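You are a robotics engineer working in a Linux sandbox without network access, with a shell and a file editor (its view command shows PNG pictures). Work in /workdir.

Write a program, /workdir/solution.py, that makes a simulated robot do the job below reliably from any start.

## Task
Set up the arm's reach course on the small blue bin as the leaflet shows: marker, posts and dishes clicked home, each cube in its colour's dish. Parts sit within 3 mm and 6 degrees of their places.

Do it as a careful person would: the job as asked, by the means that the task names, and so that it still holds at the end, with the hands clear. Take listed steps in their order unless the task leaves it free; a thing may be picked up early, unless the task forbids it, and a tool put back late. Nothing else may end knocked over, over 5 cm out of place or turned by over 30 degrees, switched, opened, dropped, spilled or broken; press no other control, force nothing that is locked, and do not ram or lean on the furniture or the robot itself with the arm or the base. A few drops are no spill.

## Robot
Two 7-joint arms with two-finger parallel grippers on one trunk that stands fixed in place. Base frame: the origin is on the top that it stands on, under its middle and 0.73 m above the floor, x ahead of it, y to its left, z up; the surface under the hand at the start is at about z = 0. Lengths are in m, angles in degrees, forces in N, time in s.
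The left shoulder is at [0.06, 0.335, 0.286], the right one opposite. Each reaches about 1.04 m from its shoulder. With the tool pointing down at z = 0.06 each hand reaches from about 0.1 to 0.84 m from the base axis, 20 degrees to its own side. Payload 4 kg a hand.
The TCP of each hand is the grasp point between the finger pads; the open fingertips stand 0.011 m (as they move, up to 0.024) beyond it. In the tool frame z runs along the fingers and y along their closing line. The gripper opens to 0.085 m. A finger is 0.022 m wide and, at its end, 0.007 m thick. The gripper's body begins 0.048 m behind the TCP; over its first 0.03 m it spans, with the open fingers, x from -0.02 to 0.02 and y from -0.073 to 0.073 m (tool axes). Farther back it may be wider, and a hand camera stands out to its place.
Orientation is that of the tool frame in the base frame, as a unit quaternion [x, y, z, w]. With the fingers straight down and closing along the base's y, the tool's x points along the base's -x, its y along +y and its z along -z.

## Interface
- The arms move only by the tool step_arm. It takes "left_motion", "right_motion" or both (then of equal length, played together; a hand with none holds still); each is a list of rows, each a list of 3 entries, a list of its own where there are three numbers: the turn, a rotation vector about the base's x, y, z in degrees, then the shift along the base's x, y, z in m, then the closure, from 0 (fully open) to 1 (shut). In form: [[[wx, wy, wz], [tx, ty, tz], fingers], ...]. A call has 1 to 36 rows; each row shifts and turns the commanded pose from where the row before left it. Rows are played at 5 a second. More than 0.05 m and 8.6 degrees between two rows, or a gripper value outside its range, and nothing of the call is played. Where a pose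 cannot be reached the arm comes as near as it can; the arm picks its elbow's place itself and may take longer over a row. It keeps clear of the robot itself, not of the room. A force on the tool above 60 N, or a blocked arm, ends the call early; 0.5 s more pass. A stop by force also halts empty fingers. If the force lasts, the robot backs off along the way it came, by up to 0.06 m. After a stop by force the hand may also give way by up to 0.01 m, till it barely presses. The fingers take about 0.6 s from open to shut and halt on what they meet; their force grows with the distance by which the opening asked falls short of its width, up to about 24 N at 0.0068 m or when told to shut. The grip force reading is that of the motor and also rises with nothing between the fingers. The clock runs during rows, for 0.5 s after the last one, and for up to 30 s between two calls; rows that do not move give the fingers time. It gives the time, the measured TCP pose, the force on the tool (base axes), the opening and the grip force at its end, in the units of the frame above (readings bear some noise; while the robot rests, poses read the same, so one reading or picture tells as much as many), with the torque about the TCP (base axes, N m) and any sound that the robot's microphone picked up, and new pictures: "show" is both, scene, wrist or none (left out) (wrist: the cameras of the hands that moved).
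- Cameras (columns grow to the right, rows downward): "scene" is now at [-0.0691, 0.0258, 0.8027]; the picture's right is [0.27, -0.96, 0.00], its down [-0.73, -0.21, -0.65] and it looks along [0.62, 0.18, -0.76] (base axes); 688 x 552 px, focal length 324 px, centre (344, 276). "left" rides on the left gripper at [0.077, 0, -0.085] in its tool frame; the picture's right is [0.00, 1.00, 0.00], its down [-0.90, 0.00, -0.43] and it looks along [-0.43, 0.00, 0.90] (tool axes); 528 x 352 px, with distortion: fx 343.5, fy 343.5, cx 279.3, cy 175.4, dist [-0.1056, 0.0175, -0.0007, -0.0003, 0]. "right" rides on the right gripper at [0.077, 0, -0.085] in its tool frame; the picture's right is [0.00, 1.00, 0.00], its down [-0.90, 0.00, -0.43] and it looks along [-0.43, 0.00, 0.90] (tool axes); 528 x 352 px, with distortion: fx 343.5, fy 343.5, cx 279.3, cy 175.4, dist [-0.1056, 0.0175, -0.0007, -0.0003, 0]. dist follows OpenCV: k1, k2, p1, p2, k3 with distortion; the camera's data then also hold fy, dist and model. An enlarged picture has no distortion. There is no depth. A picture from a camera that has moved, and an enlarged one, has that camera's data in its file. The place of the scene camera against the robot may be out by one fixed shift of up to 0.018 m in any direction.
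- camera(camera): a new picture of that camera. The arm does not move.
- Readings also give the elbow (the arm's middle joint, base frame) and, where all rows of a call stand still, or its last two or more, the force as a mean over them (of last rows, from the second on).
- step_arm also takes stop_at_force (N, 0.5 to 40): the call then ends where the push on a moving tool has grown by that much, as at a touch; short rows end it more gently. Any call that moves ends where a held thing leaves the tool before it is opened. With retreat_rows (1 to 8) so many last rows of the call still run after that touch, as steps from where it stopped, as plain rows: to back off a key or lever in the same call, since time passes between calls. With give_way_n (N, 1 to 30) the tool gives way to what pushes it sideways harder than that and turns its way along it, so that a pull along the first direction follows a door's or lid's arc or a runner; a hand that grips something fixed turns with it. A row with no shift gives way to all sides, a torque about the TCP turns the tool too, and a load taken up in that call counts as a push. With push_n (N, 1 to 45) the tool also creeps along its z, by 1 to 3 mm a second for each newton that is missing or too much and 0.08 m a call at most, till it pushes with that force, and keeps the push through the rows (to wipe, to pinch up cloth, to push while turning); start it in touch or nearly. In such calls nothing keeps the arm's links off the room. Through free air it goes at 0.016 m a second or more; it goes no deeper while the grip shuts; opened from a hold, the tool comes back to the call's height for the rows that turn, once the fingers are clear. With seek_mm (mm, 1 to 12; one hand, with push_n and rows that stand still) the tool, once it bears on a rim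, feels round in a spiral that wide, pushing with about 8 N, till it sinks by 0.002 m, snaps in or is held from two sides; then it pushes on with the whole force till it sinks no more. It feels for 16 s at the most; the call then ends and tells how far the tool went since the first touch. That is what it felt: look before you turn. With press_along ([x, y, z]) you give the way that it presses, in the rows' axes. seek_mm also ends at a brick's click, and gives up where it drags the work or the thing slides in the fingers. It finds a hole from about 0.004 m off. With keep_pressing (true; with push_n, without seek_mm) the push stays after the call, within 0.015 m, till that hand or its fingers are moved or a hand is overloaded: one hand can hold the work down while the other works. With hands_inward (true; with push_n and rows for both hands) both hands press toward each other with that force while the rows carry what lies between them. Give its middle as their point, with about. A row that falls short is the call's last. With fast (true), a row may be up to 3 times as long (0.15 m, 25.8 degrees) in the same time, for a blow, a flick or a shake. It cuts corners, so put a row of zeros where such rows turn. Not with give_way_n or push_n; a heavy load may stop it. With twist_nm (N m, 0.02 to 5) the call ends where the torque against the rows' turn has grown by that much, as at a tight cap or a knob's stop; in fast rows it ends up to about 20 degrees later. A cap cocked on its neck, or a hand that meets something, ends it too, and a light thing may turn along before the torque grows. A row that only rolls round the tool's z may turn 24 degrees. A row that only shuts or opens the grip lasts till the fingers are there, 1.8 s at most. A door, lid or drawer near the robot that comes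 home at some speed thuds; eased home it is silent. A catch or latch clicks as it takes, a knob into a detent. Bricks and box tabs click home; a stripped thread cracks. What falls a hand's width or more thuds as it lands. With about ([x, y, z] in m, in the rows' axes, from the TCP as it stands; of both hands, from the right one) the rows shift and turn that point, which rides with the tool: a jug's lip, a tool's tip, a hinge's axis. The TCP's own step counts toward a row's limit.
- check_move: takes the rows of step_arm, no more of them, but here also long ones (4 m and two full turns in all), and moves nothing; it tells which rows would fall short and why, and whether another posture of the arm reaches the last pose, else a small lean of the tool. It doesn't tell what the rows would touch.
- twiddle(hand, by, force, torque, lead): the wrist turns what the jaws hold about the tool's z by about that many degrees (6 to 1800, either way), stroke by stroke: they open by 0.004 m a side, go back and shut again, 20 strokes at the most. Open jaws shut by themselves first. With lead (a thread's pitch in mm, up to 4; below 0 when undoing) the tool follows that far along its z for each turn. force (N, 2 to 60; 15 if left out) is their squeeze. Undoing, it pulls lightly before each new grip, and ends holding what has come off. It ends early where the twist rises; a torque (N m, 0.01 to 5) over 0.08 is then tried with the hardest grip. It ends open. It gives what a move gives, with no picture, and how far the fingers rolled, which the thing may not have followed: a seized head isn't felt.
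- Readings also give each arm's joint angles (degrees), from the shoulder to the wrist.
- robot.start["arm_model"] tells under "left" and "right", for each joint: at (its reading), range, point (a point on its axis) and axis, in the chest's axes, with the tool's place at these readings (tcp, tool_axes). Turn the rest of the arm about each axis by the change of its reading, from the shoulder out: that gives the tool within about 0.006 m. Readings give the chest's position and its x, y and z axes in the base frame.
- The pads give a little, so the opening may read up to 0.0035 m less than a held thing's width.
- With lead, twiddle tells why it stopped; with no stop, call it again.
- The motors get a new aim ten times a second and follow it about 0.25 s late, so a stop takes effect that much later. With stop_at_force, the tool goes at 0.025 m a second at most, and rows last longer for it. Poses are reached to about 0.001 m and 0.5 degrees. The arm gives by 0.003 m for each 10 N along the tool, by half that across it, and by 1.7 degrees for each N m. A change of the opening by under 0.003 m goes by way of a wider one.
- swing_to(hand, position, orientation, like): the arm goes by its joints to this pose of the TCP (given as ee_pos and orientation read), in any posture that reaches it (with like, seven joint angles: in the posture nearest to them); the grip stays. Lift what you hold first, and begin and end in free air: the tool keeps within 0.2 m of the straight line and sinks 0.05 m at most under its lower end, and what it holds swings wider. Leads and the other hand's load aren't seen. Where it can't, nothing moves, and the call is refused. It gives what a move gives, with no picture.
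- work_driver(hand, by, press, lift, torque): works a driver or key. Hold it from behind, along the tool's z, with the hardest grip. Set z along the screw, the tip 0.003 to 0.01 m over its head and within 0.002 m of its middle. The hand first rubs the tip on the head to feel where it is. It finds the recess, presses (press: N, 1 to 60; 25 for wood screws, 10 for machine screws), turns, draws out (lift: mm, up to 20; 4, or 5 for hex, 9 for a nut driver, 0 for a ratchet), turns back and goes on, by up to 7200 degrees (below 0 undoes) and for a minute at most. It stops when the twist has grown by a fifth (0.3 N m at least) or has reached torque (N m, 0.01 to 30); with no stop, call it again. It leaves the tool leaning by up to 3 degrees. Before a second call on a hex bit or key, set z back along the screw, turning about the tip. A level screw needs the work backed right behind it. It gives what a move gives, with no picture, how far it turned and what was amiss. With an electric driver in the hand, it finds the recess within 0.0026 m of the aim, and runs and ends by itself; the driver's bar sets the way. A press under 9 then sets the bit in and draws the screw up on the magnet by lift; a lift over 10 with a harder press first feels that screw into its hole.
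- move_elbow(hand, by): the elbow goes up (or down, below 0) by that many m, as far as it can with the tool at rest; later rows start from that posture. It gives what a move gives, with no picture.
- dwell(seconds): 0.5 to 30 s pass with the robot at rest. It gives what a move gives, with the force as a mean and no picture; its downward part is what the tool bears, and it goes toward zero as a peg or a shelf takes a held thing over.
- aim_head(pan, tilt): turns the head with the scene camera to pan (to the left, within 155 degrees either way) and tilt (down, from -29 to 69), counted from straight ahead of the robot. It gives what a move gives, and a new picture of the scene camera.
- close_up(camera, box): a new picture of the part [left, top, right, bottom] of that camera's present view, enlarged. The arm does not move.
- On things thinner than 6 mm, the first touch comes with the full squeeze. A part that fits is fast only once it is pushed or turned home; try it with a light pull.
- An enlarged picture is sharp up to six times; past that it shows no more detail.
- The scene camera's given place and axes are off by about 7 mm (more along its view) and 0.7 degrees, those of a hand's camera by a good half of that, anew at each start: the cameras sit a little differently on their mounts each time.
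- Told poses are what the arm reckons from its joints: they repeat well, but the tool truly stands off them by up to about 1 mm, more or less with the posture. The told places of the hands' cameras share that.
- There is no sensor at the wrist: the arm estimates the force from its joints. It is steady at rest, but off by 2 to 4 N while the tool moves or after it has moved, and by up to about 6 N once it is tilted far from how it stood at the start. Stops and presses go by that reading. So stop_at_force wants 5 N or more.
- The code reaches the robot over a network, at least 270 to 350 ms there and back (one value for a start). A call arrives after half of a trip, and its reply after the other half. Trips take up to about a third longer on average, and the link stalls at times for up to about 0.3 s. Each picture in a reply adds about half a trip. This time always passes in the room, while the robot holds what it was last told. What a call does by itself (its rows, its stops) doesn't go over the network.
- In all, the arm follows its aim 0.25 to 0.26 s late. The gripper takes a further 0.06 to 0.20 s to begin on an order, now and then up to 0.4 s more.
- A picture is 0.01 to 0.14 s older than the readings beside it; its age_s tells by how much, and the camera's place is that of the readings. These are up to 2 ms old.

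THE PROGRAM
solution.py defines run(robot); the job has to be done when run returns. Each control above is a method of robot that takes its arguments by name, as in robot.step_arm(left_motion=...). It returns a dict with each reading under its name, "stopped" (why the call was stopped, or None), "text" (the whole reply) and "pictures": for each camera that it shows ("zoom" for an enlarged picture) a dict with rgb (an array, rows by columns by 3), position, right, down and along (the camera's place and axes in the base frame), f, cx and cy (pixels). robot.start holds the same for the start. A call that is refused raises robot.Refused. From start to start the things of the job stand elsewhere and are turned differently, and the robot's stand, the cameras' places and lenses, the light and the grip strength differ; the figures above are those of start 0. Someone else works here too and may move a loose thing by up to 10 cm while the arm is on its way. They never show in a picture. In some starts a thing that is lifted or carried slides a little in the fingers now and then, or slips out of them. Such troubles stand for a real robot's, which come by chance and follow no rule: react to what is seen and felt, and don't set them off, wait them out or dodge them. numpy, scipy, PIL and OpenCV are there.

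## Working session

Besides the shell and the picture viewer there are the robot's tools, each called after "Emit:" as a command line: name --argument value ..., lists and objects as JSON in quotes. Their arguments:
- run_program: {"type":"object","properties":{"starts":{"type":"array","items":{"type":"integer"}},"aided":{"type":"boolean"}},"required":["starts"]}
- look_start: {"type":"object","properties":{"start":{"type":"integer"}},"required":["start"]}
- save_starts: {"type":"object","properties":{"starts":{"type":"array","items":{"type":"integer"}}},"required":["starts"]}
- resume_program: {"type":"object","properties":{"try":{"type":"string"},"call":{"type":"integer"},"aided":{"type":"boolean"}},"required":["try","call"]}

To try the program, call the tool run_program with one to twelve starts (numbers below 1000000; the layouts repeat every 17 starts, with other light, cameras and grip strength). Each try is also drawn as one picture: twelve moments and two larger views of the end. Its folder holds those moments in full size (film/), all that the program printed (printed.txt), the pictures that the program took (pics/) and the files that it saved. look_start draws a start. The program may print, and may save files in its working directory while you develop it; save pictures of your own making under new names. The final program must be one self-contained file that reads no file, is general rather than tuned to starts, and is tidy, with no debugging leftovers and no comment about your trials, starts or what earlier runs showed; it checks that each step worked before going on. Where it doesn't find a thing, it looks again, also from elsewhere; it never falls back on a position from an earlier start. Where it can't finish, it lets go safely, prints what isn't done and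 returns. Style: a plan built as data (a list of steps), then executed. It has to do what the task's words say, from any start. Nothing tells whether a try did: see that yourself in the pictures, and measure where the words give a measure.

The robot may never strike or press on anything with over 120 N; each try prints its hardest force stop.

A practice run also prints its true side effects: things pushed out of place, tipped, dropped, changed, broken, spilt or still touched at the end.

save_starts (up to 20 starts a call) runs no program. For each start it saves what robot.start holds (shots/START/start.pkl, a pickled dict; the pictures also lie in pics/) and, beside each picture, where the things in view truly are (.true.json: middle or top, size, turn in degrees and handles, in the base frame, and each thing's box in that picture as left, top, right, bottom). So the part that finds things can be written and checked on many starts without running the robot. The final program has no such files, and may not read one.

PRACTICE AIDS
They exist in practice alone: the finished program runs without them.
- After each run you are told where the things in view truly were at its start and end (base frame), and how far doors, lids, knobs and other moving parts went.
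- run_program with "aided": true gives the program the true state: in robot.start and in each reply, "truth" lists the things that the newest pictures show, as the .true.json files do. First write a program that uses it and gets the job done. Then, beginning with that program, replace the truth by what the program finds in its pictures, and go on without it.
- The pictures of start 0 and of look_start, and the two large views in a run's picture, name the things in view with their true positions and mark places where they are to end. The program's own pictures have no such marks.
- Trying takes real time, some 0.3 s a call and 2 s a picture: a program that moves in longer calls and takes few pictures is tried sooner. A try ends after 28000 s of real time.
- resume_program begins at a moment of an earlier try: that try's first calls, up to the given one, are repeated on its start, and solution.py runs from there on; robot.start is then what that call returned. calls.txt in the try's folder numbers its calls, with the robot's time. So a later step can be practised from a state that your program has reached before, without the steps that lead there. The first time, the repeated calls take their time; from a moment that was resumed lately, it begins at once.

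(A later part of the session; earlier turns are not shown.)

View /tmp/a.png

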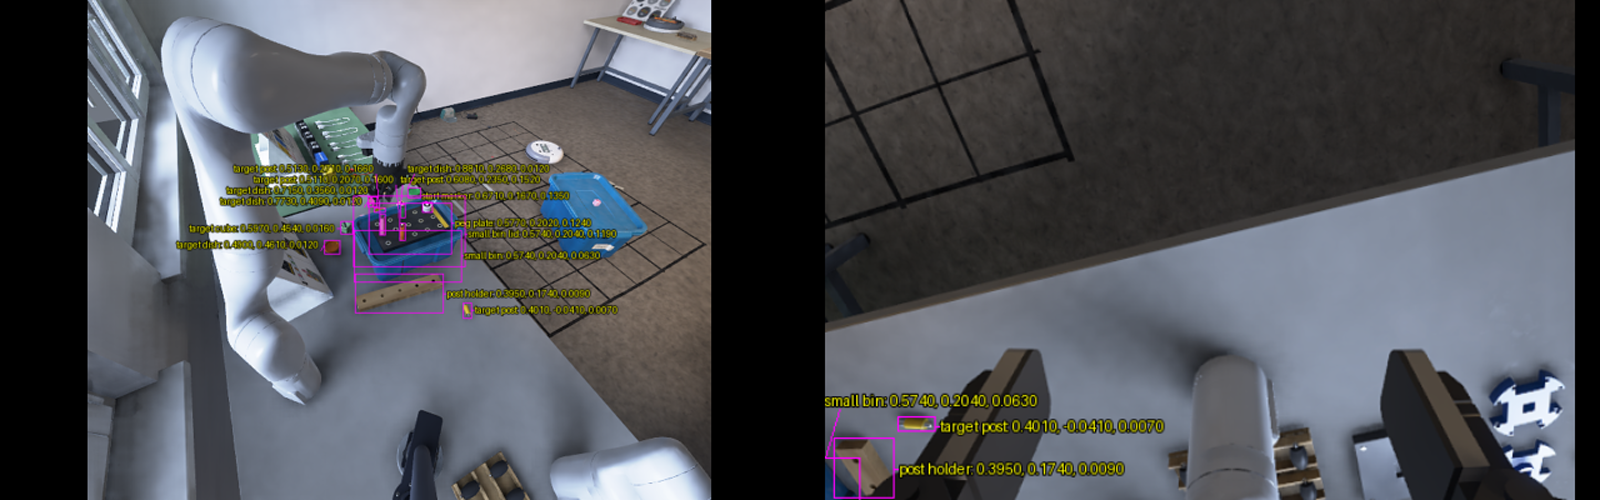

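```bash
cd /workdir && cat src/10_head.py && wc -l src/*.py
```

```text
"""Sets up the reach course on the small blue bin.

The job is a list of steps (build_plan) that Job carries out. Every part is found by fitting its shape
to the hand camera's pictures, and is checked after the grip, over its place and after the release.
Poses are 4 x 4 matrices in the base frame; a part's own frame has its origin in the middle of its
lower end and z along its axis. Lengths are in m.
"""
import itertools
from collections import namedtuple

import cv2
import numpy as np
from scipy.optimize import least_squares
from scipy.sparse.csgraph import dijkstra
from scipy.spatial import Delaunay
from scipy.spatial.distance import cdist
from scipy.spatial.transform import Rotation

# The leaflet's course: (column, row) of each hole, counted from the plate's middle by a reader who has
# the yellow stripe nearest. Columns grow to the right, rows away from the stripe.
MARKER_HOLE = (1, -2)
POST_HOLES = {"yellow": (-1, -1), "green": (1, 0), "orange": (-1, 1), "pink": (0, 2)}
TOLERANCE, TURN_TOLERANCE = 0.003, 6

# The kit's measures.
PITCH = np.array([0.045, 0.046])
HOLES = np.array([[i * PITCH[0], j * PITCH[1], 0] for i in range(-1, 2) for j in range(-2, 3)])
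PLATE_TOP, RIM_TOP, LID_FLOOR, HOLDER_TOP = 0.133, 0.128, 0.117, 0.018
BIN_HALF, PLATE_HALF, STRIPE_ROW = (0.111, 0.165), (0.066, 0.121), -0.111
PEG, PIN, DISH_FLOOR, DISH_TOP, CUBE = 0.012, 0.010, 0.0175, 0.024, 0.031
POST_BODY = {"yellow": 0.028, "green": 0.042, "orange": 0.056, "pink": 0.070}
LEAFLET_HALF, LEAFLET_DEPTH, LEAFLET_TOP, LEAFLET_LEAN = 0.21, 0.195, 0.268, np.radians(27)

# Colours: hue and its tolerance (degrees), and the saturations at which a pixel begins to count,
# counts in full, and is too strong to count.
Colour = namedtuple("Colour", "hue tolerance faint full strong")
PLASTIC = {"yellow": Colour(50, 15, 0.25, 0.50, 2), "green": Colour(135, 32, 0.18, 0.38, 2),
           "orange": Colour(23, 14, 0.42, 0.60, 2), "pink": Colour(325, 30, 0.15, 0.32, 2)}
PAPER = {"yellow": Colour(49, 22, 0.10, 0.24, 0.68), "green": Colour(130, 40, 0.06, 0.15, 0.52),
         "orange": Colour(25, 16, 0.12, 0.26, 0.68), "pink": Colour(330, 32, 0.08, 0.20, 2)}
WOOD, BLUE, WHITE = Colour(30, 16, 0.12, 0.24, 0.58), Colour(203, 20, 0.35, 0.55, 2), None

# The hand, in the tool frame.
FULL_OPENING, FINGER_HALF = 0.0853, 0.011
CAMERA_PLACE = np.array([0.077, 0, -0.085])
CAMERA_AXES = np.array([[0, 1, 0], [-0.9025, 0, -0.4307], [-0.4307, 0, 0.9025]]).T
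TOOL_DOWN = np.diag([-1.0, 1.0, -1.0])
UP = np.array([0.0, 0.0, 1.0])

# The way to and from a part, how far the fingers open to let it go, and the tool's greatest lean (degrees).
LIFT, BACK, LET_GO, STEEPEST = 0.025, 0.075, 0.011, 70

# Ways to grip: how much wider than the part the fingers open, how much higher than usual they take it, and
# by how many degrees they are turned and rolled against it. A skew grip only serves to fetch a part out of a corner.
Style = namedtuple("Style", "spare higher twist roll")
SQUARE_STYLES = [Style(0.016, 0, 0, 0), Style(0.009, 0.004, 0, 0)]
SKEW_STYLES = [Style(0.020, 0.003, twist, roll) for twist in (0, -10, 10, -20, 20) for roll in (0, -10, 10, -20, 20)][1:]

# Forces (N) that feel for a seat, that click a part home and that overcome a stiff catch.
FEEL, CLICK, STIFF = 6, 17, 27

# Where a part is tried around its aim while it meets the rim of its seat: a honeycomb, from the middle outward.
NUDGES = sorted((0.0015 * np.array([i + j / 2, 0.866 * j]) for i in range(-2, 3) for j in range(-2, 3) if abs(i + j) <= 2),
                key=lambda nudge: np.hypot(nudge[0], 1.1 * nudge[1]))

# Scores of a sighting: enough to follow a known part, to take it for found, and to stop looking for it.
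FOLLOWED, FOUND, SURE = 0.30, 0.42, 0.60


class Setback(Exception):
    """An attempt that did not work out and may be tried again."""


# ---------------------------------------------------------------- geometry

def unit(vector):
    vector = np.asarray(vector, float)
    return vector / np.maximum(np.linalg.norm(vector, axis=-1, keepdims=True), 1e-12)


def wrap(angle):
    return (angle + np.pi) % (2 * np.pi) - np.pi


def ramp(value, low, high):
    return np.clip((value - low) / (high - low), 0, 1)


def make_pose(rotation=np.eye(3), place=(0, 0, 0)):
    rotation, place = np.asarray(rotation, float), np.asarray(place, float)
    pose = np.zeros(np.broadcast_shapes(rotation.shape[:-2], place.shape[:-1]) + (4, 4))
    pose[..., :3, :3], pose[..., :3, 3], pose[..., 3, 3] = rotation, place, 1
    return pose


def turn(axis, angle):
    """Rotation matrices about 'x', 'y' or 'z' for angles (radians) of any shape."""
    angle = np.asarray(angle, float)
    vectors = angle.reshape(-1, 1) * np.eye(3)["xyz".index(axis)]
    return Rotation.from_rotvec(vectors).as_matrix().reshape(angle.shape + (3, 3))


def level_pose(x, y, z, yaw):
    return make_pose(turn("z", yaw), np.stack(np.broadcast_arrays(x, y, z), -1))


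def yaw_of(pose):
    return np.arctan2(pose[..., 1, 0], pose[..., 0, 0])


def tilt_of(pose):
    return np.degrees(np.arccos(np.clip(pose[..., 2, 2], -1, 1)))


def shifted(pose, by):
    return make_pose(pose[..., :3, :3], pose[..., :3, 3] + by)


def to_world(pose, points):
    """Points of a frame in the base frame; several poses give one set of points each."""
    place = pose[..., :3, 3] if pose.ndim == 2 else pose[..., None, :3, 3]
    return np.asarray(points) @ pose[..., :3, :3].swapaxes(-1, -2) + place


def to_local(pose, points):
    return (np.asarray(points) - pose[:3, 3]) @ pose[:3, :3]


def beyond(*excesses):
    """The signed distance from a shape, given how far points lie past its faces in square directions."""
    return np.sqrt(sum(np.maximum(excess, 0) ** 2 for excess in excesses)) + np.minimum(np.maximum.reduce(excesses), 0)


class Round:
    """Cylinders (bottom, top, radius) on one axis. The second is the body, with rings drawn on its top."""

    def __init__(self, *cylinders, rings=()):
        self.cylinders, self.rings = cylinders, rings
        self.low, self.high, self.radius = cylinders[min(1, len(cylinders) - 1)]
        self.middle = np.array([0, 0, (self.low + self.high) / 2])
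        self.height = cylinders[-1][1]
        self.spins = np.radians(np.arange(0, 360, 15))

    def distance(self, points):
        radial = np.hypot(points[..., 0], points[..., 1])
        return np.minimum.reduce([beyond(radial - radius, np.abs(points[..., 2] - (low + high) / 2) - (high - low) / 2)
                                  for low, high, radius in self.cylinders])

    def edges(self, eye):
        """Points on the edges as seen from eye, the edges' directions, and which belong to the body."""
        found = []
        circles = [(z, radius, index == 1) for index, (low, high, radius) in enumerate(self.cylinders)
                   for z in (low, high) if index == 1 or z in (0, self.height)]
        for z, radius, body in circles + [(self.high, radius, True) for radius in self.rings]:
            for angle in np.linspace(0, 2 * np.pi, int(10 + 1300 * radius), endpoint=False):
                cos, sin = np.cos(angle), np.sin(angle)
                found.append((radius * cos, radius * sin, z, -sin, cos, 0, body))
        for index, (low, high, radius) in enumerate(self.cylinders):
            if np.hypot(*eye[:2]) > radius:
                half = np.arccos(radius / np.hypot(*eye[:2]))
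                for angle in np.arctan2(eye[1], eye[0]) + np.array([-half, half]):
                    found += [(radius * np.cos(angle), radius * np.sin(angle), z, 0, 0, 1, index == 1)
                              for z in np.arange(low + 0.0015, high - 0.001, 0.0025)]
        found = np.array(found)
        return found[:, :3], found[:, 3:6], found[:, 6] > 0


class Block:
    """A box that stands on its origin."""

    def __init__(self, half_x, half_y, height):
        self.half = np.array([half_x, half_y, height / 2])
        self.low, self.high, self.radius, self.height = 0.0, height, half_x, height
        self.middle = np.array([0, 0, height / 2])
        self.spins = np.radians(np.arange(0, 360, 90))

    def distance(self, points):
        return beyond(*(np.abs(points[..., k] - self.middle[k]) - self.half[k] for k in range(3)))

    def edges(self, eye):
        points, directions = [], []
        for axis in range(3):
            for signs in itertools.product((-1, 1), repeat=2):
                for along in np.linspace(-0.75, 0.75, int(5 + 120 * self.half[axis])):
                    points.append(np.insert(np.array(signs, float), axis, along) * self.half + self.middle)
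                    directions.append(np.eye(3)[axis])
        return np.array(points), np.array(directions), np.ones(len(points), bool)


class Balls:
    def __init__(self, centres, radii):
        self.centres, self.radii = centres, radii

    def distance(self, points):
        return (cdist(points.reshape(-1, 3), self.centres) - self.radii).min(1).reshape(points.shape[:-1])


class Tub:
    """The bin: rounded, narrower below, with a rim round its lid and a latch at each end."""

    @staticmethod
    def distance(points):
        x, y, z = np.abs(points[..., 0]), np.abs(points[..., 1]), points[..., 2]
        outside = beyond(x - BIN_HALF[0] + 0.035, y - BIN_HALF[1] + 0.035) - 0.035
        return np.minimum.reduce([beyond(outside + 0.004 + 0.014 * ramp(z, 0.1, 0), z - LID_FLOOR),
                                  beyond(np.abs(outside + 0.01) - 0.01, np.abs(z - RIM_TOP + 0.012) - 0.012),
                                  beyond(x - 0.04, y - BIN_HALF[1] - 0.012, np.abs(z - 0.105) - 0.012)])


class Easel:
    """The leaflet on its stand: x along its lower edge, y from that edge to the back."""

    @staticmethod
    def distance(points):
        x, y, z = np.moveaxis(points, -1, 0)
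        face = z * np.sin(LEAFLET_LEAN) - y * np.cos(LEAFLET_LEAN)
        return np.maximum.reduce([face, np.abs(x) - LEAFLET_HALF, y - LEAFLET_DEPTH, z - LEAFLET_TOP])

    @staticmethod
    def on_sheet(spots):
        across, up = np.moveaxis(np.asarray(spots, float), -1, 0)
        return np.stack([across, up * np.sin(LEAFLET_LEAN), up * np.cos(LEAFLET_LEAN)], -1)


class Part:
    """A thing on the table. A part of the course also knows what carries it, and where."""

    def __init__(self, name, kind, shape, colour, base=None, seat=(0, 0, 0)):
        self.name, self.kind, self.shape, self.colour = name, kind, shape, colour
        self.base, self.seat = base, np.array(seat, float)
        self.width = CUBE if kind == "cube" else 2 * shape.radius
        self.pegged = kind in ("marker", "post")
        self.entry = {"dish": PIN, "cube": DISH_TOP - DISH_FLOOR}.get(kind, PEG)
        self.pose = None
        self.score = 0.0
        self.last_place = None
        self.ruled_out = []
        self.seated = False
        self.home = False

    @property
    def middle(self):
        return to_world(self.pose, self.shape.middle)

    def overlaps(self, other):
        return self.shape.distance(to_local(self.pose, other.middle)) < 0.5 * other.shape.radius

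    def lose(self, last_pose, still_in_the_way=False):
        """Notes that the part has to be looked for. Its last pose may stay as something to keep clear of."""
        self.last_place = to_world(last_pose, self.shape.middle)
        self.pose = last_pose if still_in_the_way else None
        self.score, self.seated, self.home = 0.0, False, False


def build_kit():
    """The course's parts by name, in the order of the leaflet's steps, the low ones first."""
    peg = (0, PEG, 0.005)
    marker = Round(peg, (PEG, 0.030, 0.016), rings=(0.0112, 0.0051))
    dish = Round((0, 0.014, 0.011), (0.014, DISH_TOP, 0.0265), rings=(0.0235,))
    cube = Block(0.015, 0.015, CUBE)
    posts, dishes, cubes = [], [], []
    for colour, hole in POST_HOLES.items():
        top = PEG + POST_BODY[colour]
        post = Round(peg, (PEG, top, 0.0075), (top, top + PIN, 0.004))
        posts.append(Part(f"{colour} post", "post", post, PLASTIC[colour], None, (*PITCH * hole, -PEG)))
        dishes.append(Part(f"{colour} dish", "dish", dish, PLASTIC[colour], posts[-1], (0, 0, top)))
        cubes.append(Part(f"{colour} cube", "cube", cube, PAPER[colour], dishes[-1], (0, 0, DISH_FLOOR)))
    first = Part("start marker", "marker", marker, WHITE, None, (*PITCH * MARKER_HOLE, -PEG))
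    return {part.name: part for part in [first] + posts + dishes + cubes}


# Margin is the least gap that the hand keeps; the fingertips may come that near a floor without cost.
Obstacle = namedtuple("Obstacle", "shape pose margin floor")
TABLE = Obstacle(Block(3, 3, 0.5), make_pose(place=(0, 0, -0.5)), 0.001, True)
LOW_AIR = Obstacle(Block(3, 3, 0.555), make_pose(place=(0, 0, -0.5)), 0, False)
UNSEEN = Obstacle(Block(3, 3, 0.5 + LEAFLET_TOP), make_pose(place=(0, 0, -0.5)), 0, False)
STAND = [Obstacle(Block(0.095, 0.035, 0.125), make_pose(place=(-0.03, 0, 0)), 0.005, False),
         Obstacle(Block(0.055, 0.055, 0.07), np.eye(4), 0.003, False),
         Obstacle(Block(0.03, 0.018, 0.68), make_pose(turn("y", -0.19), (0, 0, 0.1)), 0.010, False),
         Obstacle(Block(0.09, 0.09, 0.22), make_pose(place=(-0.10, 0, 0.70)), 0.015, False)]


class World:
    """What is known of the room."""

    def __init__(self, parts):
        self.parts = parts
        self.plate = None
        self.leaflet = None
        self.holder = Part("post holder", "holder", Block(0.024, 0.140, HOLDER_TOP), WOOD)
        self.arm_bases = []
        self.idle_arm = None
        self.stay_high = True
        self.table_spots = []

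    def move_plate(self, pose):
        """Takes a new pose of the plate; what sits on it goes along."""
        for part in self.parts.values():
            if part.seated:
                part.pose = pose @ np.linalg.inv(self.plate) @ part.pose
        self.plate = pose

    def goal(self, part):
        """The part's place as the leaflet has it."""
        return (self.plate if part.base is None else self.goal(part.base)) @ make_pose(place=part.seat)

    def landing(self, part):
        """The part's place on what carries it, as that stands now."""
        base = self.plate if part.base is None else part.base.pose
        return make_pose(self.plate[:3, :3], to_world(base, part.seat))

    def offset(self, part):
        """How far the part is from its place: the shift of its middle, and its turn in degrees."""
        error = np.linalg.inv(self.goal(part)) @ part.pose
        twist = abs(np.degrees(wrap(4 * yaw_of(error))) / 4) * (part.kind == "cube")
        return np.linalg.norm(to_world(error, part.shape.middle) - part.shape.middle), np.hypot(tilt_of(error), twist)

    def fixtures(self, without=None):
        """The obstacles that stay where they are: the robot's stand, the bin, the leaflet and the course so far."""
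        found = STAND + self.arm_bases
        if self.leaflet is not None:
            found.append(Obstacle(Easel, self.leaflet, 0.008, False))
        if self.plate is not None:
            foot = shifted(self.plate, -UP * self.plate[2, 3])
            found.append(Obstacle(Block(*PLATE_HALF, self.plate[2, 3]), foot, 0.001, True))
            found.append(Obstacle(Tub, foot, 0.001, False))
        for part in [self.holder] + [part for part in self.parts.values() if part.home]:
            if part.pose is not None and part is not without:
                carries = part is self.holder or (without is not None and part is without.base)
                found.append(Obstacle(part.shape, part.pose, 0.001 if carries else 0.002, carries))
        return found

    def things(self, without=None):
        """The fixtures and the loose parts."""
        return self.fixtures(without) + [Obstacle(part.shape, part.pose, 0.002, False) for part in self.parts.values()
                                         if part.pose is not None and not part.home and part is not without]

    def obstacles(self, without=None):
        """All that the working arm has to keep clear of."""
        return [UNSEEN if self.stay_high else TABLE, self.idle_arm] + self.things(without)

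    def floor(self, points):
        """The height of what lies under the points."""
        points = np.asarray(points, float)
        height = np.zeros(points.shape[:-1])
        tiers = [(self.holder.pose, self.holder.shape.half[:2], HOLDER_TOP),
                 (self.plate, BIN_HALF, LID_FLOOR), (self.plate, PLATE_HALF, PLATE_TOP)]
        for pose, half, top in tiers:
            if pose is not None:
                height = np.where((np.abs(to_local(pose, points)[..., :2]) < half).all(-1), top, height)
        return height


def gap(obstacles, points):
    return np.minimum.reduce([item.shape.distance(to_local(item.pose, points)) for item in obstacles])


def hidden(obstacles, points, eye, depth=0.001):
    """Whether an obstacle stands between each of the points and the eye."""
    steps = np.concatenate([np.arange(0.0005, 0.03, 0.004), np.arange(0.03, 0.35, 0.009)])
    steps = np.minimum(steps, np.linalg.norm(eye - points, axis=-1)[..., None])
    lines = points[..., None, :] + steps[..., None] * unit(eye - points)[..., None, :]
    return (gap(obstacles, lines) < -depth).any(-1)

   364 src/10_head.py
   463 src/20_see.py
   314 src/30_plan.py
   146 src/40_move.py
   526 src/50_job.py
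   140 src/90_dev.py
  1953 total
```

```bash
cd /workdir && cat src/20_see.py
```

```text
# ---------------------------------------------------------------- seeing

def sample(image, pixels):
    """The image's values at pixel places of any shape."""
    flat = np.float32(pixels).reshape(-1, 2)
    padded = np.resize(flat, (-(-len(flat) // 1024), 1024, 2))
    values = cv2.remap(image, padded, None, cv2.INTER_LINEAR, borderMode=cv2.BORDER_REPLICATE)
    return values.reshape((-1,) + image.shape[2:])[:len(flat)].reshape(pixels.shape[:-1] + image.shape[2:])


def blur(image, sigma):
    """Gaussian blur; a wide one is done at a smaller size."""
    if sigma < 8:
        return cv2.GaussianBlur(image, (0, 0), sigma)
    small = cv2.resize(image, None, fx=3 / sigma, fy=3 / sigma, interpolation=cv2.INTER_AREA)
    return cv2.resize(cv2.GaussianBlur(small, (0, 0), 3), image.shape[1::-1], interpolation=cv2.INTER_LINEAR)


def peaks(image, apart, least, most):
    """The (column, row) of the highest local maxima, the highest first."""
    size = int(apart) * 2 + 1
    rows, columns = np.nonzero((image >= cv2.dilate(image, np.ones((size, size)))) & (image > least))
    found = []
    for k in np.argsort(-image[rows, columns])[:50 * most]:
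        if all(np.hypot(columns[k] - column, rows[k] - row) > apart for column, row in found):
            found.append((columns[k], rows[k]))
    return np.array(found[:most], int).reshape(-1, 2)


def grey_balance(rgb):
    """The colour cast, from the nearly grey pixels."""
    pixels = rgb[::3, ::3].reshape(-1, 3) + 4.0
    top = pixels.max(1)
    grey = pixels[(pixels.min(1) > 0.72 * top) & (top > 55) & (top < 245)]
    return np.median(grey / grey.mean(1, keepdims=True), 0) if len(grey) > 200 else np.ones(3)


def hue_gap(hue, colour):
    return np.abs((hue - colour.hue + 180) % 360 - 180)


def likeness(hsv, colour):
    """How much each pixel looks like the colour, from 0 to 1."""
    hue, saturation, value = np.moveaxis(hsv, -1, 0)
    return (ramp(hue_gap(hue, colour), 1.5 * colour.tolerance, 0.6 * colour.tolerance) * ramp(value, 14, 26)
            * ramp(saturation, colour.faint, colour.full) * ramp(saturation, colour.strong + 0.1, colour.strong))


class View:
    """A picture and its camera. Mount is the camera's offset from its told pose: shift, turn and the arm's sag."""

    def __init__(self, picture, mount=np.zeros(7), cast=None):
        self.cast = grey_balance(picture["rgb"]) if cast is None else cast
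        self.rgb = np.float32((picture["rgb"] + 4.0) / self.cast)
        self.size = np.array(self.rgb.shape[1::-1])
        self.focal = picture["f"]
        self.centre = np.array([picture["cx"], picture["cy"]])
        self.lens = np.array(picture.get("dist", np.zeros(5)), float)
        self.told = make_pose(np.stack([picture[k] for k in ("right", "down", "along")], 1), picture["position"])
        self.hsv = cv2.cvtColor(blur(self.rgb, 0.7), cv2.COLOR_RGB2HSV)
        self.glare = blur(np.float32(picture["rgb"].max(2) > 242), 0.7)
        self.free = np.ones(self.rgb.shape[:2], np.float32)
        self.set_mount(mount)

    def set_mount(self, mount):
        offset = make_pose(Rotation.from_rotvec(mount[3:6]).as_matrix(), mount[:3])
        self.camera = shifted(self.told @ offset, -mount[6] * UP)
        self.eye = self.camera[:3, 3]

    def project(self, points):
        x, y, depth = np.moveaxis(to_local(self.camera, points), -1, 0)
        depth = np.maximum(depth, 1e-3)
        x, y = x / depth, y / depth
        k1, k2, p1, p2 = self.lens[:4]
        square = np.minimum(x * x + y * y, 2.5)
        radial = 1 + square * (k1 + k2 * square)
        return np.stack([x * radial + 2 * p1 * x * y + p2 * (square + 2 * x * x),
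                         y * radial + 2 * p2 * x * y + p1 * (square + 2 * y * y)], -1) * self.focal + self.centre

    def on_level(self, pixels, height):
        """Where the pixels' rays meet a level plane."""
        flat = (np.reshape(pixels, (-1, 1, 2)) - self.centre) / self.focal
        flat = cv2.undistortPoints(flat, np.eye(3), self.lens)[:, 0]
        rays = np.column_stack([flat, np.ones(len(flat))]) @ self.camera[:3, :3].T
        points = self.eye + rays * ((height - self.eye[2]) / np.minimum(rays[:, 2], -1e-3))[:, None]
        return points.reshape(np.shape(pixels)[:-1] + (3,))

    def cover(self, points):
        """Marks the pixels as blocked that lie within the hull of the points."""
        cv2.fillConvexPoly(self.free, cv2.convexHull(np.int32(self.project(points).round())), 0)

    def shows(self, pixels, border=2):
        return ((pixels >= border) & (pixels <= self.size - 1 - border)).all(-1) & (sample(self.free, pixels) > 0.5)

    def scale(self, point):
        """Pixels for each m at a point."""
        return self.focal / max(to_local(self.camera, point)[2], 0.05)

    def mask(self, colour, scale):
        """Where the colour shows. White is what outshines its surroundings; glare takes on the colour beside it."""
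        if colour is not WHITE:
            like = np.float32(likeness(self.hsv, colour))
            return np.maximum(like, self.glare * (0.3 + 0.7 * ramp(blur(like, 0.006 * scale), 0.02, 0.12)))
        _, saturation, value = np.moveaxis(self.hsv, -1, 0)
        shrink = min(1.0, 400 / scale)
        small = cv2.resize(np.uint8(np.minimum(value, 255)), None, fx=shrink, fy=shrink, interpolation=cv2.INTER_AREA)
        around = cv2.resize(cv2.medianBlur(small, int(0.04 * scale * shrink) * 2 + 1), value.shape[::-1]) + 1.0
        white = np.float32(ramp(value / around, 1.03, 1.25) * ramp(saturation, 0.24, 0.13))
        disc = cv2.getStructuringElement(cv2.MORPH_ELLIPSE, (int(0.0045 * scale) * 2 + 1,) * 2)
        return cv2.morphologyEx(white, cv2.MORPH_CLOSE, disc)


def find_rings(view, around, half):
    """The middles of the plate's ringed holes within half (x, y) of a level pose, as pixels of the view."""
    step = max(0.0003, 0.6 / view.scale(around[:3, 3]))
    x, y = np.meshgrid(*(np.arange(-h, h, step) for h in half))
    pixels = view.project(to_world(around, np.stack([x, y, 0 * x], -1)))
    flat = sample(np.ascontiguousarray(view.rgb.min(2)), pixels)
    reach = int(0.0105 / step)
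    radius = np.hypot(*np.mgrid[-reach:reach + 1, -reach:reach + 1]) * step
    ring = np.float32(ramp(radius, 0.0050, 0.0060) - 0.7 * ramp(radius, 0.0075, 0.0085))
    match = cv2.matchTemplate(flat, ring, cv2.TM_CCOEFF_NORMED)
    whole = cv2.erode(np.uint8(view.shows(pixels)), np.uint8(radius < 0.009))[reach:-reach, reach:-reach]
    found = []
    for column, row in peaks(match * whole, 0.015 / step, 0.68, 25):
        patch = match[max(row - 1, 0):row + 2, max(column - 1, 0):column + 2]
        if patch.shape == (3, 3):
            fine = [(line[0] - line[2]) / min(2 * (line[0] - 2 * line[1] + line[2]), -1e-9)
                    for line in (patch[1], patch[:, 1])]
            found.append([*((np.array([column, row]) + np.clip(fine, -1, 1) + reach) * step - half), 0])
    return view.project(to_world(around, np.reshape(found, (-1, 3))))


def find_plate(view, near):
    """The plate's pose from its holes and its stripe, or None."""
    pixels = find_rings(view, level_pose(*near[:2], PLATE_TOP, 0), np.array([0.24, 0.24]))
    if len(pixels) < 7:
        return None
    rings = view.on_level(pixels, PLATE_TOP)
    yellow = likeness(view.hsv, PLASTIC["yellow"])
    stripe = np.array([[x, STRIPE_ROW, 0] for x in np.linspace(-0.05, 0.05, 9)])
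    best, best_score = None, 0
    for ring, hole in itertools.product(rings[:8], HOLES):
        rotations = turn("z", np.radians(np.arange(0, 360, 2)))
        poses = make_pose(rotations, ring - rotations @ hole)
        misses = np.linalg.norm(to_world(poses, HOLES)[:, :, None] - rings, axis=-1).min(2)
        holes = ramp(misses, 0.012, 0.002).sum(1)
        striped = sample(yellow, view.project(to_world(poses, stripe))).mean(1)
        scores = np.where((holes > 6) & (striped > 0.25), holes + 3 * striped, 0)
        if scores.max() > best_score:
            best, best_score = poses[scores.argmax()], scores.max()
    return best


def match_holes(view, plate):
    """The holes (plate frame) that the view shows and their pixels, given the plate's pose within 2 cm."""
    pixels = find_rings(view, plate, np.array([0.080, 0.127]))
    if not len(pixels):
        return HOLES[:0], pixels
    rings = to_local(plate, view.on_level(pixels, plate[2, 3]))
    holes = HOLES[cdist(rings, HOLES).argmin(1)]
    offsets = rings - holes
    agree = np.linalg.norm(offsets - np.median(offsets, 0), axis=1) < 0.006
    return holes[agree], pixels[agree]


def adjust(sightings, plate, with_mount=False):
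    """Fits the plate's pose to (view, holes, pixels) sightings, and the camera's mount too if asked."""
    start = np.concatenate([plate[:2, 3], [yaw_of(plate)], np.zeros(7 * with_mount)])
    leeway = np.array([1, 1, 0.05] + [0.01] * 3 + [0.02] * 3 + [0.0003] if with_mount else [1, 1, 0.01])

    def misses(values):
        pose, found = level_pose(*values[:2], PLATE_TOP, values[2]), []
        for view, holes, pixels in sightings:
            if with_mount:
                view.set_mount(values[3:])
            found.append((view.project(to_world(pose, holes)) - pixels).ravel())
        return np.concatenate(found)

    def misfit(values):
        errors = misses(values) / 0.4
        return np.concatenate([(values - start) / leeway, errors / (1 + errors ** 2 / 4) ** 0.25])

    values = least_squares(misfit, start, x_scale=0.001).x
    return level_pose(*values[:2], PLATE_TOP, values[2]), values[3:], np.median(np.abs(misses(values)))


def find_leaflet(view):
    """The leaflet's pose and a score, from its three black drawings of the plate."""
    drawings = [(-0.133, 0.194, -0.21), (0.001, 0.062, -0.21), (0.136, 0.067, 0.0)]
    inner = [(x, y, 0) for x in (-0.018, 0, 0.018) for y in (-0.024, -0.008, 0.012, 0.032)]
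    outer = [(x, y, 0) for x in (-0.041, 0.041) for y in (-0.034, -0.012, 0.010, 0.034)]
    dark, bright = (Easel.on_sheet([to_world(level_pose(x, y, 0, lean), spots)[:, :2] for x, y, lean in drawings])
                    for spots in (inner, outer))
    light = np.log(view.rgb.mean(2))
    smooth = blur(light, 1.5)

    def score(values):
        poses = level_pose(values[:, 0], values[:, 1], 0, values[:, 2])
        total = 0
        for inside, outside in zip(dark, bright):
            pixels = view.project(to_world(poses, np.concatenate([inside, outside])))
            shade = sample(smooth, pixels)
            low, high = shade[:, :len(inside)], shade[:, len(inside):]
            contrast = high.mean(1) - low.mean(1) - high.std(1) - 0.5 * low.std(1)
            total = total + np.tanh(np.maximum(contrast, 0)) * view.shows(pixels).all(1)
        return total * (((view.eye - poses[:, :3, 3]) * poses[:, :3, 1]).sum(1) < 0)

    size = 0.022 * view.focal / 0.5
    yaws = np.radians(np.arange(0, 360, 4))
    guesses = [np.zeros((1, 3))]
    for pixel in peaks(blur(light, 2 * size) - blur(light, 0.6 * size), size, 0.08, 25):
        for middle in dark.mean(1):
            places = view.on_level(pixel, middle[2]) - turn("z", yaws) @ middle
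            guesses.append(np.column_stack([places[:, :2], yaws]))
    guesses = np.concatenate(guesses)
    random = np.random.default_rng(0)
    for spread in (0.012, 0.008, 0.005, 0.003, 0.002):
        kept = guesses[np.argsort(-score(guesses))[:25]]
        guesses = np.concatenate([kept] + [kept + random.normal(0, spread, kept.shape) * (1, 1, 6) for _ in range(60)])
    scores = score(guesses)
    x, y, yaw = guesses[scores.argmax()]
    return level_pose(x, y, 0, yaw), scores.max()


# Score tells how well the shape fits; alone, how surely it is this part: it shows in full and its colour ends at
# its outline. Tint goes from 0, where it has another part's colour, to 1.
Sighting = namedtuple("Sighting", "pose score alone tint", defaults=(0.0, 0.0, 0.5))
Outline = namedtuple("Outline", "points normals rim")


class Fitter:
    """Fits a part's shape to a view: by its colour's outline first, then by the edges."""

    # Brightness and two colour differences, the latter weighted up since shadows have none.
    CHANNELS = np.float32([[0.33, 0.34, 0.33], [1.2, -1.2, 0], [0.6, 0.6, -1.2]])
    # From coarse to fine: how far to each side of the outline the picture is probed, and the weight of the edges.
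    STAGES = ((0.006, 0), (0.004, 0), (0.0025, 0.5), (0.0015, 1), (0.001, 1), (0.0006, 1))

    def __init__(self, view, part, near, obstacles=()):
        self.view, self.part, self.obstacles = view, part, obstacles
        self.scale = view.scale(near)
        self.like = np.float32(view.mask(part.colour, self.scale))
        self.channels = blur(view.rgb @ self.CHANNELS.T, 0.7)
        self.random = np.random.default_rng(0)

    def outline(self, pose):
        """The visible edge points, their normals in the picture, and which lie on the body's rim."""
        shape, view = self.part.shape, self.view
        eye = to_local(pose, view.eye)
        points, directions, body = shape.edges(eye)
        pixels = view.project(to_world(pose, points))
        along = unit(view.project(to_world(pose, points + 1e-4 * directions)) - pixels)
        normals = along[:, ::-1] * (1, -1)
        normals *= np.where(((pixels - pixels[body].mean(0)) * normals).sum(1) < 0, -1, 1)[:, None]
        beyond = (normals @ pixels[body].T).max(1) - (normals * pixels).sum(1)
        seen = ~hidden([Obstacle(shape, np.eye(4), 0, False)], points, eye, 0.0001) & view.shows(pixels)
        return Outline(points[seen], normals[seen], (body & (beyond < 0.0004 * self.scale))[seen])

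    def uncovered(self, pose):
        outline = self.outline(pose)
        if not self.obstacles or not len(outline.points):
            return outline
        clear = ~hidden(self.obstacles, to_world(pose, outline.points), self.view.eye, 0.0015)
        return Outline(*(values[clear] for values in outline))

    def contrast(self, pixels, normals, step):
        ahead, behind = (sample(self.channels, pixels + sign * step * normals) for sign in (1, -1))
        return np.linalg.norm(ahead - behind, axis=-1) / (ahead[..., 0] + behind[..., 0] + 30) * 2

    def colour_step(self, pixels, outline, step):
        """The mean likeness just inside the body's rim, and just outside it."""
        pixels, normals = pixels[..., outline.rim, :], outline.normals[outline.rim]
        inward = min(step, 0.6 * self.part.shape.radius * self.scale)
        return [sample(self.like, pixels + np.multiply.outer(np.array([0.4, 1.0]) * far, normals).reshape(
            (2,) + (1,) * (pixels.ndim - 2) + normals.shape)).mean((0, -1)) for far in (-inward, step)]

    def tint(self, pixels):
        """How clearly the pixels have the part's hue rather than another of the kit. Those in glare don't tell."""
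        colour, palette = self.part.colour, (PAPER if self.part.kind == "cube" else PLASTIC).values()
        if colour not in palette:
            return 1.0
        hsv = cv2.cvtColor(sample(self.view.rgb, pixels), cv2.COLOR_RGB2HSV)
        telling = (np.any([likeness(hsv, other) > 0.3 for other in palette], 0)
                   & (sample(self.view.glare, pixels) < 0.2) & self.view.shows(pixels))
        if not telling.any():
            return 0.5
        off = {other: np.median(hue_gap(hsv[telling][:, 0], other)) for other in palette}
        lead = -off.pop(colour) + min(off.values())
        return 0.5 + np.clip(lead / 20, -0.5, 0.5) * ramp(telling.mean(), 0.005, 0.04)

    def refit(self, start, spread, **frame):
        """Like fit, but a pose close to start holds unless one farther off is clearly better."""
        close = self.fit(start, np.array(spread) / 3, self.STAGES[3:], **frame)
        far = close if close.score > 0.9 else self.fit(start, spread, self.STAGES, **frame)
        return far if far.score > close.score + 0.05 else close

    def fit(self, start, spread, stages, axes=np.eye(3), pivot=None):
        """The best pose near start. Spread is how far it may be off: shifts (m), then turns (degrees)."""
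        pivot = self.part.shape.middle if pivot is None else pivot
        spread = np.array(spread) * np.repeat([1, np.pi / 180], 3)
        basis = np.diag(spread)[spread > 0]

        def posed(values):
            change = np.atleast_2d(values) @ basis
            rotations = Rotation.from_rotvec(change[:, 3:] @ axes.T).as_matrix() @ start[:3, :3]
            return make_pose(rotations, to_world(start, pivot) + change[:, :3] @ axes.T - rotations @ pivot)

        values, scatter = np.zeros(len(basis)), np.eye(len(basis))
        for step, edge_weight in stages:
            outline = (self.outline if step > 0.003 else self.uncovered)(posed(values)[0])
            if outline.rim.sum() < 8:
                return Sighting(start)
            trials = self.random.multivariate_normal(values, scatter, 70 * len(basis))
            pixels = self.view.project(to_world(posed(trials), outline.points))
            inside, outside = self.colour_step(pixels, outline, max(step, 0.0012) * self.scale + 1)
            scores = inside - outside
            if edge_weight:
                contrast = self.contrast(pixels, outline.normals, max(0.6 * step * self.scale, 1))
                scores = scores + edge_weight * (contrast / (contrast + 0.15)).mean(1)
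            if step == 0.004 and scores.max() < 0.2:
                return Sighting(start)
            best = trials[np.argsort(0.003 * (trials ** 2).sum(1) - scores)[:7 * len(basis)]]
            values, scatter = best.mean(0), 1.3 * np.cov(best.T) + 0.08 * scatter

        for reach in (0.0010, 0.0007, 0.0005):
            outline = self.uncovered(posed(values)[0])
            if outline.rim.sum() < 8:
                return Sighting(start)
            pixels = self.view.project(to_world(posed(np.vstack([values, values + 1e-3 * np.eye(len(basis))])),
                                                outline.points))
            slopes = ((pixels[1:] - pixels[0]) * outline.normals).sum(-1).T / 1e-3
            offsets, strength = self.nearest_edges(pixels[0], outline.normals, reach * self.scale + 1.5)
            noise = 0.0002 * self.scale + 0.3
            change = np.zeros(len(basis))
            for _ in range(5):
                weights = strength / (1 + ((offsets - slopes @ change) / noise) ** 2) / (2 * noise ** 2)
                change = np.linalg.solve(slopes.T * weights @ slopes + np.eye(len(basis)),
                                         slopes.T * weights @ offsets - values)
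            values = values + change
        tolerance = (0.0009 if self.part.kind in ("cube", "holder") else 0.0004) * self.scale + 0.6
        support = np.mean(strength * (np.abs(offsets - slopes @ change) < tolerance))
        pose = posed(values)[0]
        rim, normals = pixels[0][outline.rim], outline.normals[outline.rim]
        middle = self.view.project(to_world(pose, self.part.shape.middle))
        inside = np.mean([sample(self.like, rim + share * (middle - rim)) for share in (0.2, 0.4, 0.65)], 0)
        outside = np.mean([sample(self.like, rim + (far * self.scale + 1.5) * normals) for far in (0.002, 0.005)], 0)
        ending = ramp(outside / (inside.mean() + 1e-6), 0.7, 0.3).mean()
        share = len(outline.points) / max(len(self.outline(pose).points), 1)
        whole = self.view.shows(self.view.project(to_world(pose, self.part.shape.edges(UP)[0]))).mean()
        tint = self.tint(np.linspace(rim, middle[None], 14)[1:-2])
        score = support * ramp(inside.mean(), -0.1, 0.7) * ramp(share * whole, 0.2, 0.5) * ramp(tint, 0.2, 0.45)
        alone = ramp(share * whole, 0.3, 0.75) * ramp(ending, 0.4, 0.85) * ramp(tint, 0.2, 0.7)
        return Sighting(pose, score, alone, tint)

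    def nearest_edges(self, pixels, normals, reach):
        """For each pixel the offset of the clearest edge along its normal, and how clear that is (0 to 1)."""
        steps = np.linspace(-reach, reach, 21)
        probes = pixels[:, None] + steps[:, None] * normals[:, None]
        ahead, behind = (sample(self.channels, probes + sign * normals[:, None]) for sign in (1, -1))
        profile = np.linalg.norm(ahead - behind, axis=-1)
        before, middle, after = profile[:, :-2], profile[:, 1:-1], profile[:, 2:]
        crest = np.sqrt(middle) * (middle >= before) * (middle >= after) * (1 - 0.5 * (steps[1:-1] / reach) ** 2)
        pick = np.arange(len(pixels)), crest.argmax(1)
        fine = (before - after)[pick] / np.minimum(2 * (before - 2 * middle + after)[pick], -1e-6)
        contrast = 2 * middle[pick] / ((ahead + behind)[:, 1:-1, 0][pick] + 30)
        offsets = steps[1:-1][pick[1]] + np.clip(fine, -0.5, 0.5) * (steps[1] - steps[0])
        return offsets, ramp(contrast, 0.03, 0.10) * (crest[pick] > 0)


def resting_tilt(part):
    """The tilt of a round part that lies on its side."""
    return np.radians(40 if part.kind == "dish" else 90)


def resting_pose(shape, rotation, spot):
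    """The pose of a shape that touches the floor in this orientation, with its middle over a spot on it."""
    height = -((shape.edges(UP)[0] - shape.middle) @ rotation[2]).min()
    return make_pose(rotation, spot + height * UP - rotation @ shape.middle)


def resting_rotations(part, upright):
    if isinstance(part.shape, Block):
        yaws = np.arange(0, 180, 15) if part.kind == "holder" else np.arange(0, 90, 30)
        return list(turn("z", np.radians(yaws))) if upright else []
    if upright:
        return [np.eye(3)]
    lying = turn("z", np.radians(np.arange(0, 360, 45))) @ turn("y", resting_tilt(part))
    return [*lying] if part.kind == "post" else [*lying, turn("y", np.pi)]


def level_spread(part, pose, across, along, turns):
    """The spread of a part that rests on something level: it may only slide and turn on that."""
    symmetric = isinstance(part.shape, Round) and abs(pose[2, 2]) > 0.99
    return across, along, 0, 0, 0, 0 if symmetric else turns


def spot(view, world, part, obstacles):
    """The best sighting of a loose part anywhere in a view."""
    shape, holder = part.shape, part is world.holder
    fitter = Fitter(view, part, view.on_level(view.size / 2, 0.03), obstacles)
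    size = min(shape.radius, 0.02) * fitter.scale
    like = fitter.like * view.free
    pixels = peaks(blur(like, 0.6 * size) - 0.7 * blur(like, 2.0 * size), 1.5 * size, 0.12, 14)
    twins = [other for other in world.parts.values() if other.name.split()[0] == part.name.split()[0]
             and other is not part and (other.home or other.score > 0.8)]
    for twin in twins:
        outline = cv2.convexHull(np.float32(view.project(to_world(twin.pose, twin.shape.edges(UP)[0]))))
        pixels = [pixel for pixel in pixels if cv2.pointPolygonTest(outline, np.float32(pixel), True) < -2]
    best = Sighting(None)
    for upright in (True, False):
        groups = []
        for pixel, floor in itertools.product(pixels, (0,) if holder else (0, HOLDER_TOP, LID_FLOOR, PLATE_TOP)):
            sunk = PEG * (part.pegged and upright and floor in (HOLDER_TOP, PLATE_TOP))
            middle = view.on_level(pixel, floor + shape.middle[2] - sunk if upright else floor + shape.radius)
            on_stripe = floor == PLATE_TOP and to_local(world.plate, middle)[1] < STRIPE_ROW + 0.014
            if ((world.floor(middle) == floor or holder) and np.linalg.norm(middle - world.plate[:3, 3]) < 0.6
                    and not (on_stripe and part.name.startswith("yellow")) and not hidden(obstacles, middle, view.eye)
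                    and all(np.linalg.norm(middle - place) > 0.03 for place in part.ruled_out)):
                groups.append([resting_pose(shape, rotation, np.append(middle[:2], floor - sunk))
                               for rotation in resting_rotations(part, upright)])
        for start in itertools.chain(*groups[:3]):
            spread = level_spread(part, start, *((0.005, 0.04, 8) if holder else (0.005, 0.005, 20)))
            seen = fitter.fit(start, spread, Fitter.STAGES, axes=turn("z", yaw_of(start)))
            seen = seen._replace(score=seen.score * seen.alone * (1 if upright else 0.9))
            best = max(best, seen, key=lambda sighting: sighting.score)
        if best.score > SURE:
            break
    return best


def visible_share(view, part, pose, obstacles):
    corners = to_world(pose, part.shape.edges(UP)[0][::3])
    return (view.shows(view.project(corners)) & ~hidden(obstacles, corners, view.eye, 0.002)).mean()


def follow(view, part, obstacles):
    """A new sighting of a loose part near its known pose."""
    fitter = Fitter(view, part, part.middle, obstacles)
    if part.middle[2] > PLATE_TOP and abs(part.pose[2, 2]) > 0.9:
        return fitter.refit(part.pose, (0.002, 0.002, 0.001, 2, 2, 6 * (part.kind == "cube")))
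    return fitter.refit(part.pose, level_spread(part, part.pose, 0.004, 0.004, 6))


def seated_fit(view, world, part, obstacles):
    """A sighting of a part at its place, where it can only be off by the play that its seat leaves."""
    start = world.landing(part)
    fitter = Fitter(view, part, start[:3, 3], obstacles)
    if part.pegged:
        return fitter.refit(start, (0.0003, 0.0003, 0, 2.5, 2.5, 0), pivot=PEG * UP)
    start = shifted(start, np.clip((part.pose - start)[:3, 3], -0.005, 0.005) * (1, 1, 0))
    if part.kind == "dish":
        return fitter.refit(start, (0.002, 0.002, 0, 1.5, 1.5, 0), pivot=PIN * UP)
    flat = fitter.refit(start, (0.002, 0.002, 0, 0, 0, 4))
    perched = flat if flat.score > 0.7 else fitter.refit(shifted(start, 0.003 * UP), (0.004, 0.004, 0.002, 8, 8, 6))
    return perched if perched.score > flat.score + 0.15 else flat


def held_fit(view, part, pose, spread):
    """A sighting of a held part. Spread counts across the fingers' closing line, along it, and upward."""
    axes = turn("z", np.arctan2(-pose[0, 1], pose[1, 1]))
    return Fitter(view, part, to_world(pose, part.shape.middle)).refit(pose, spread, axes=axes)
```

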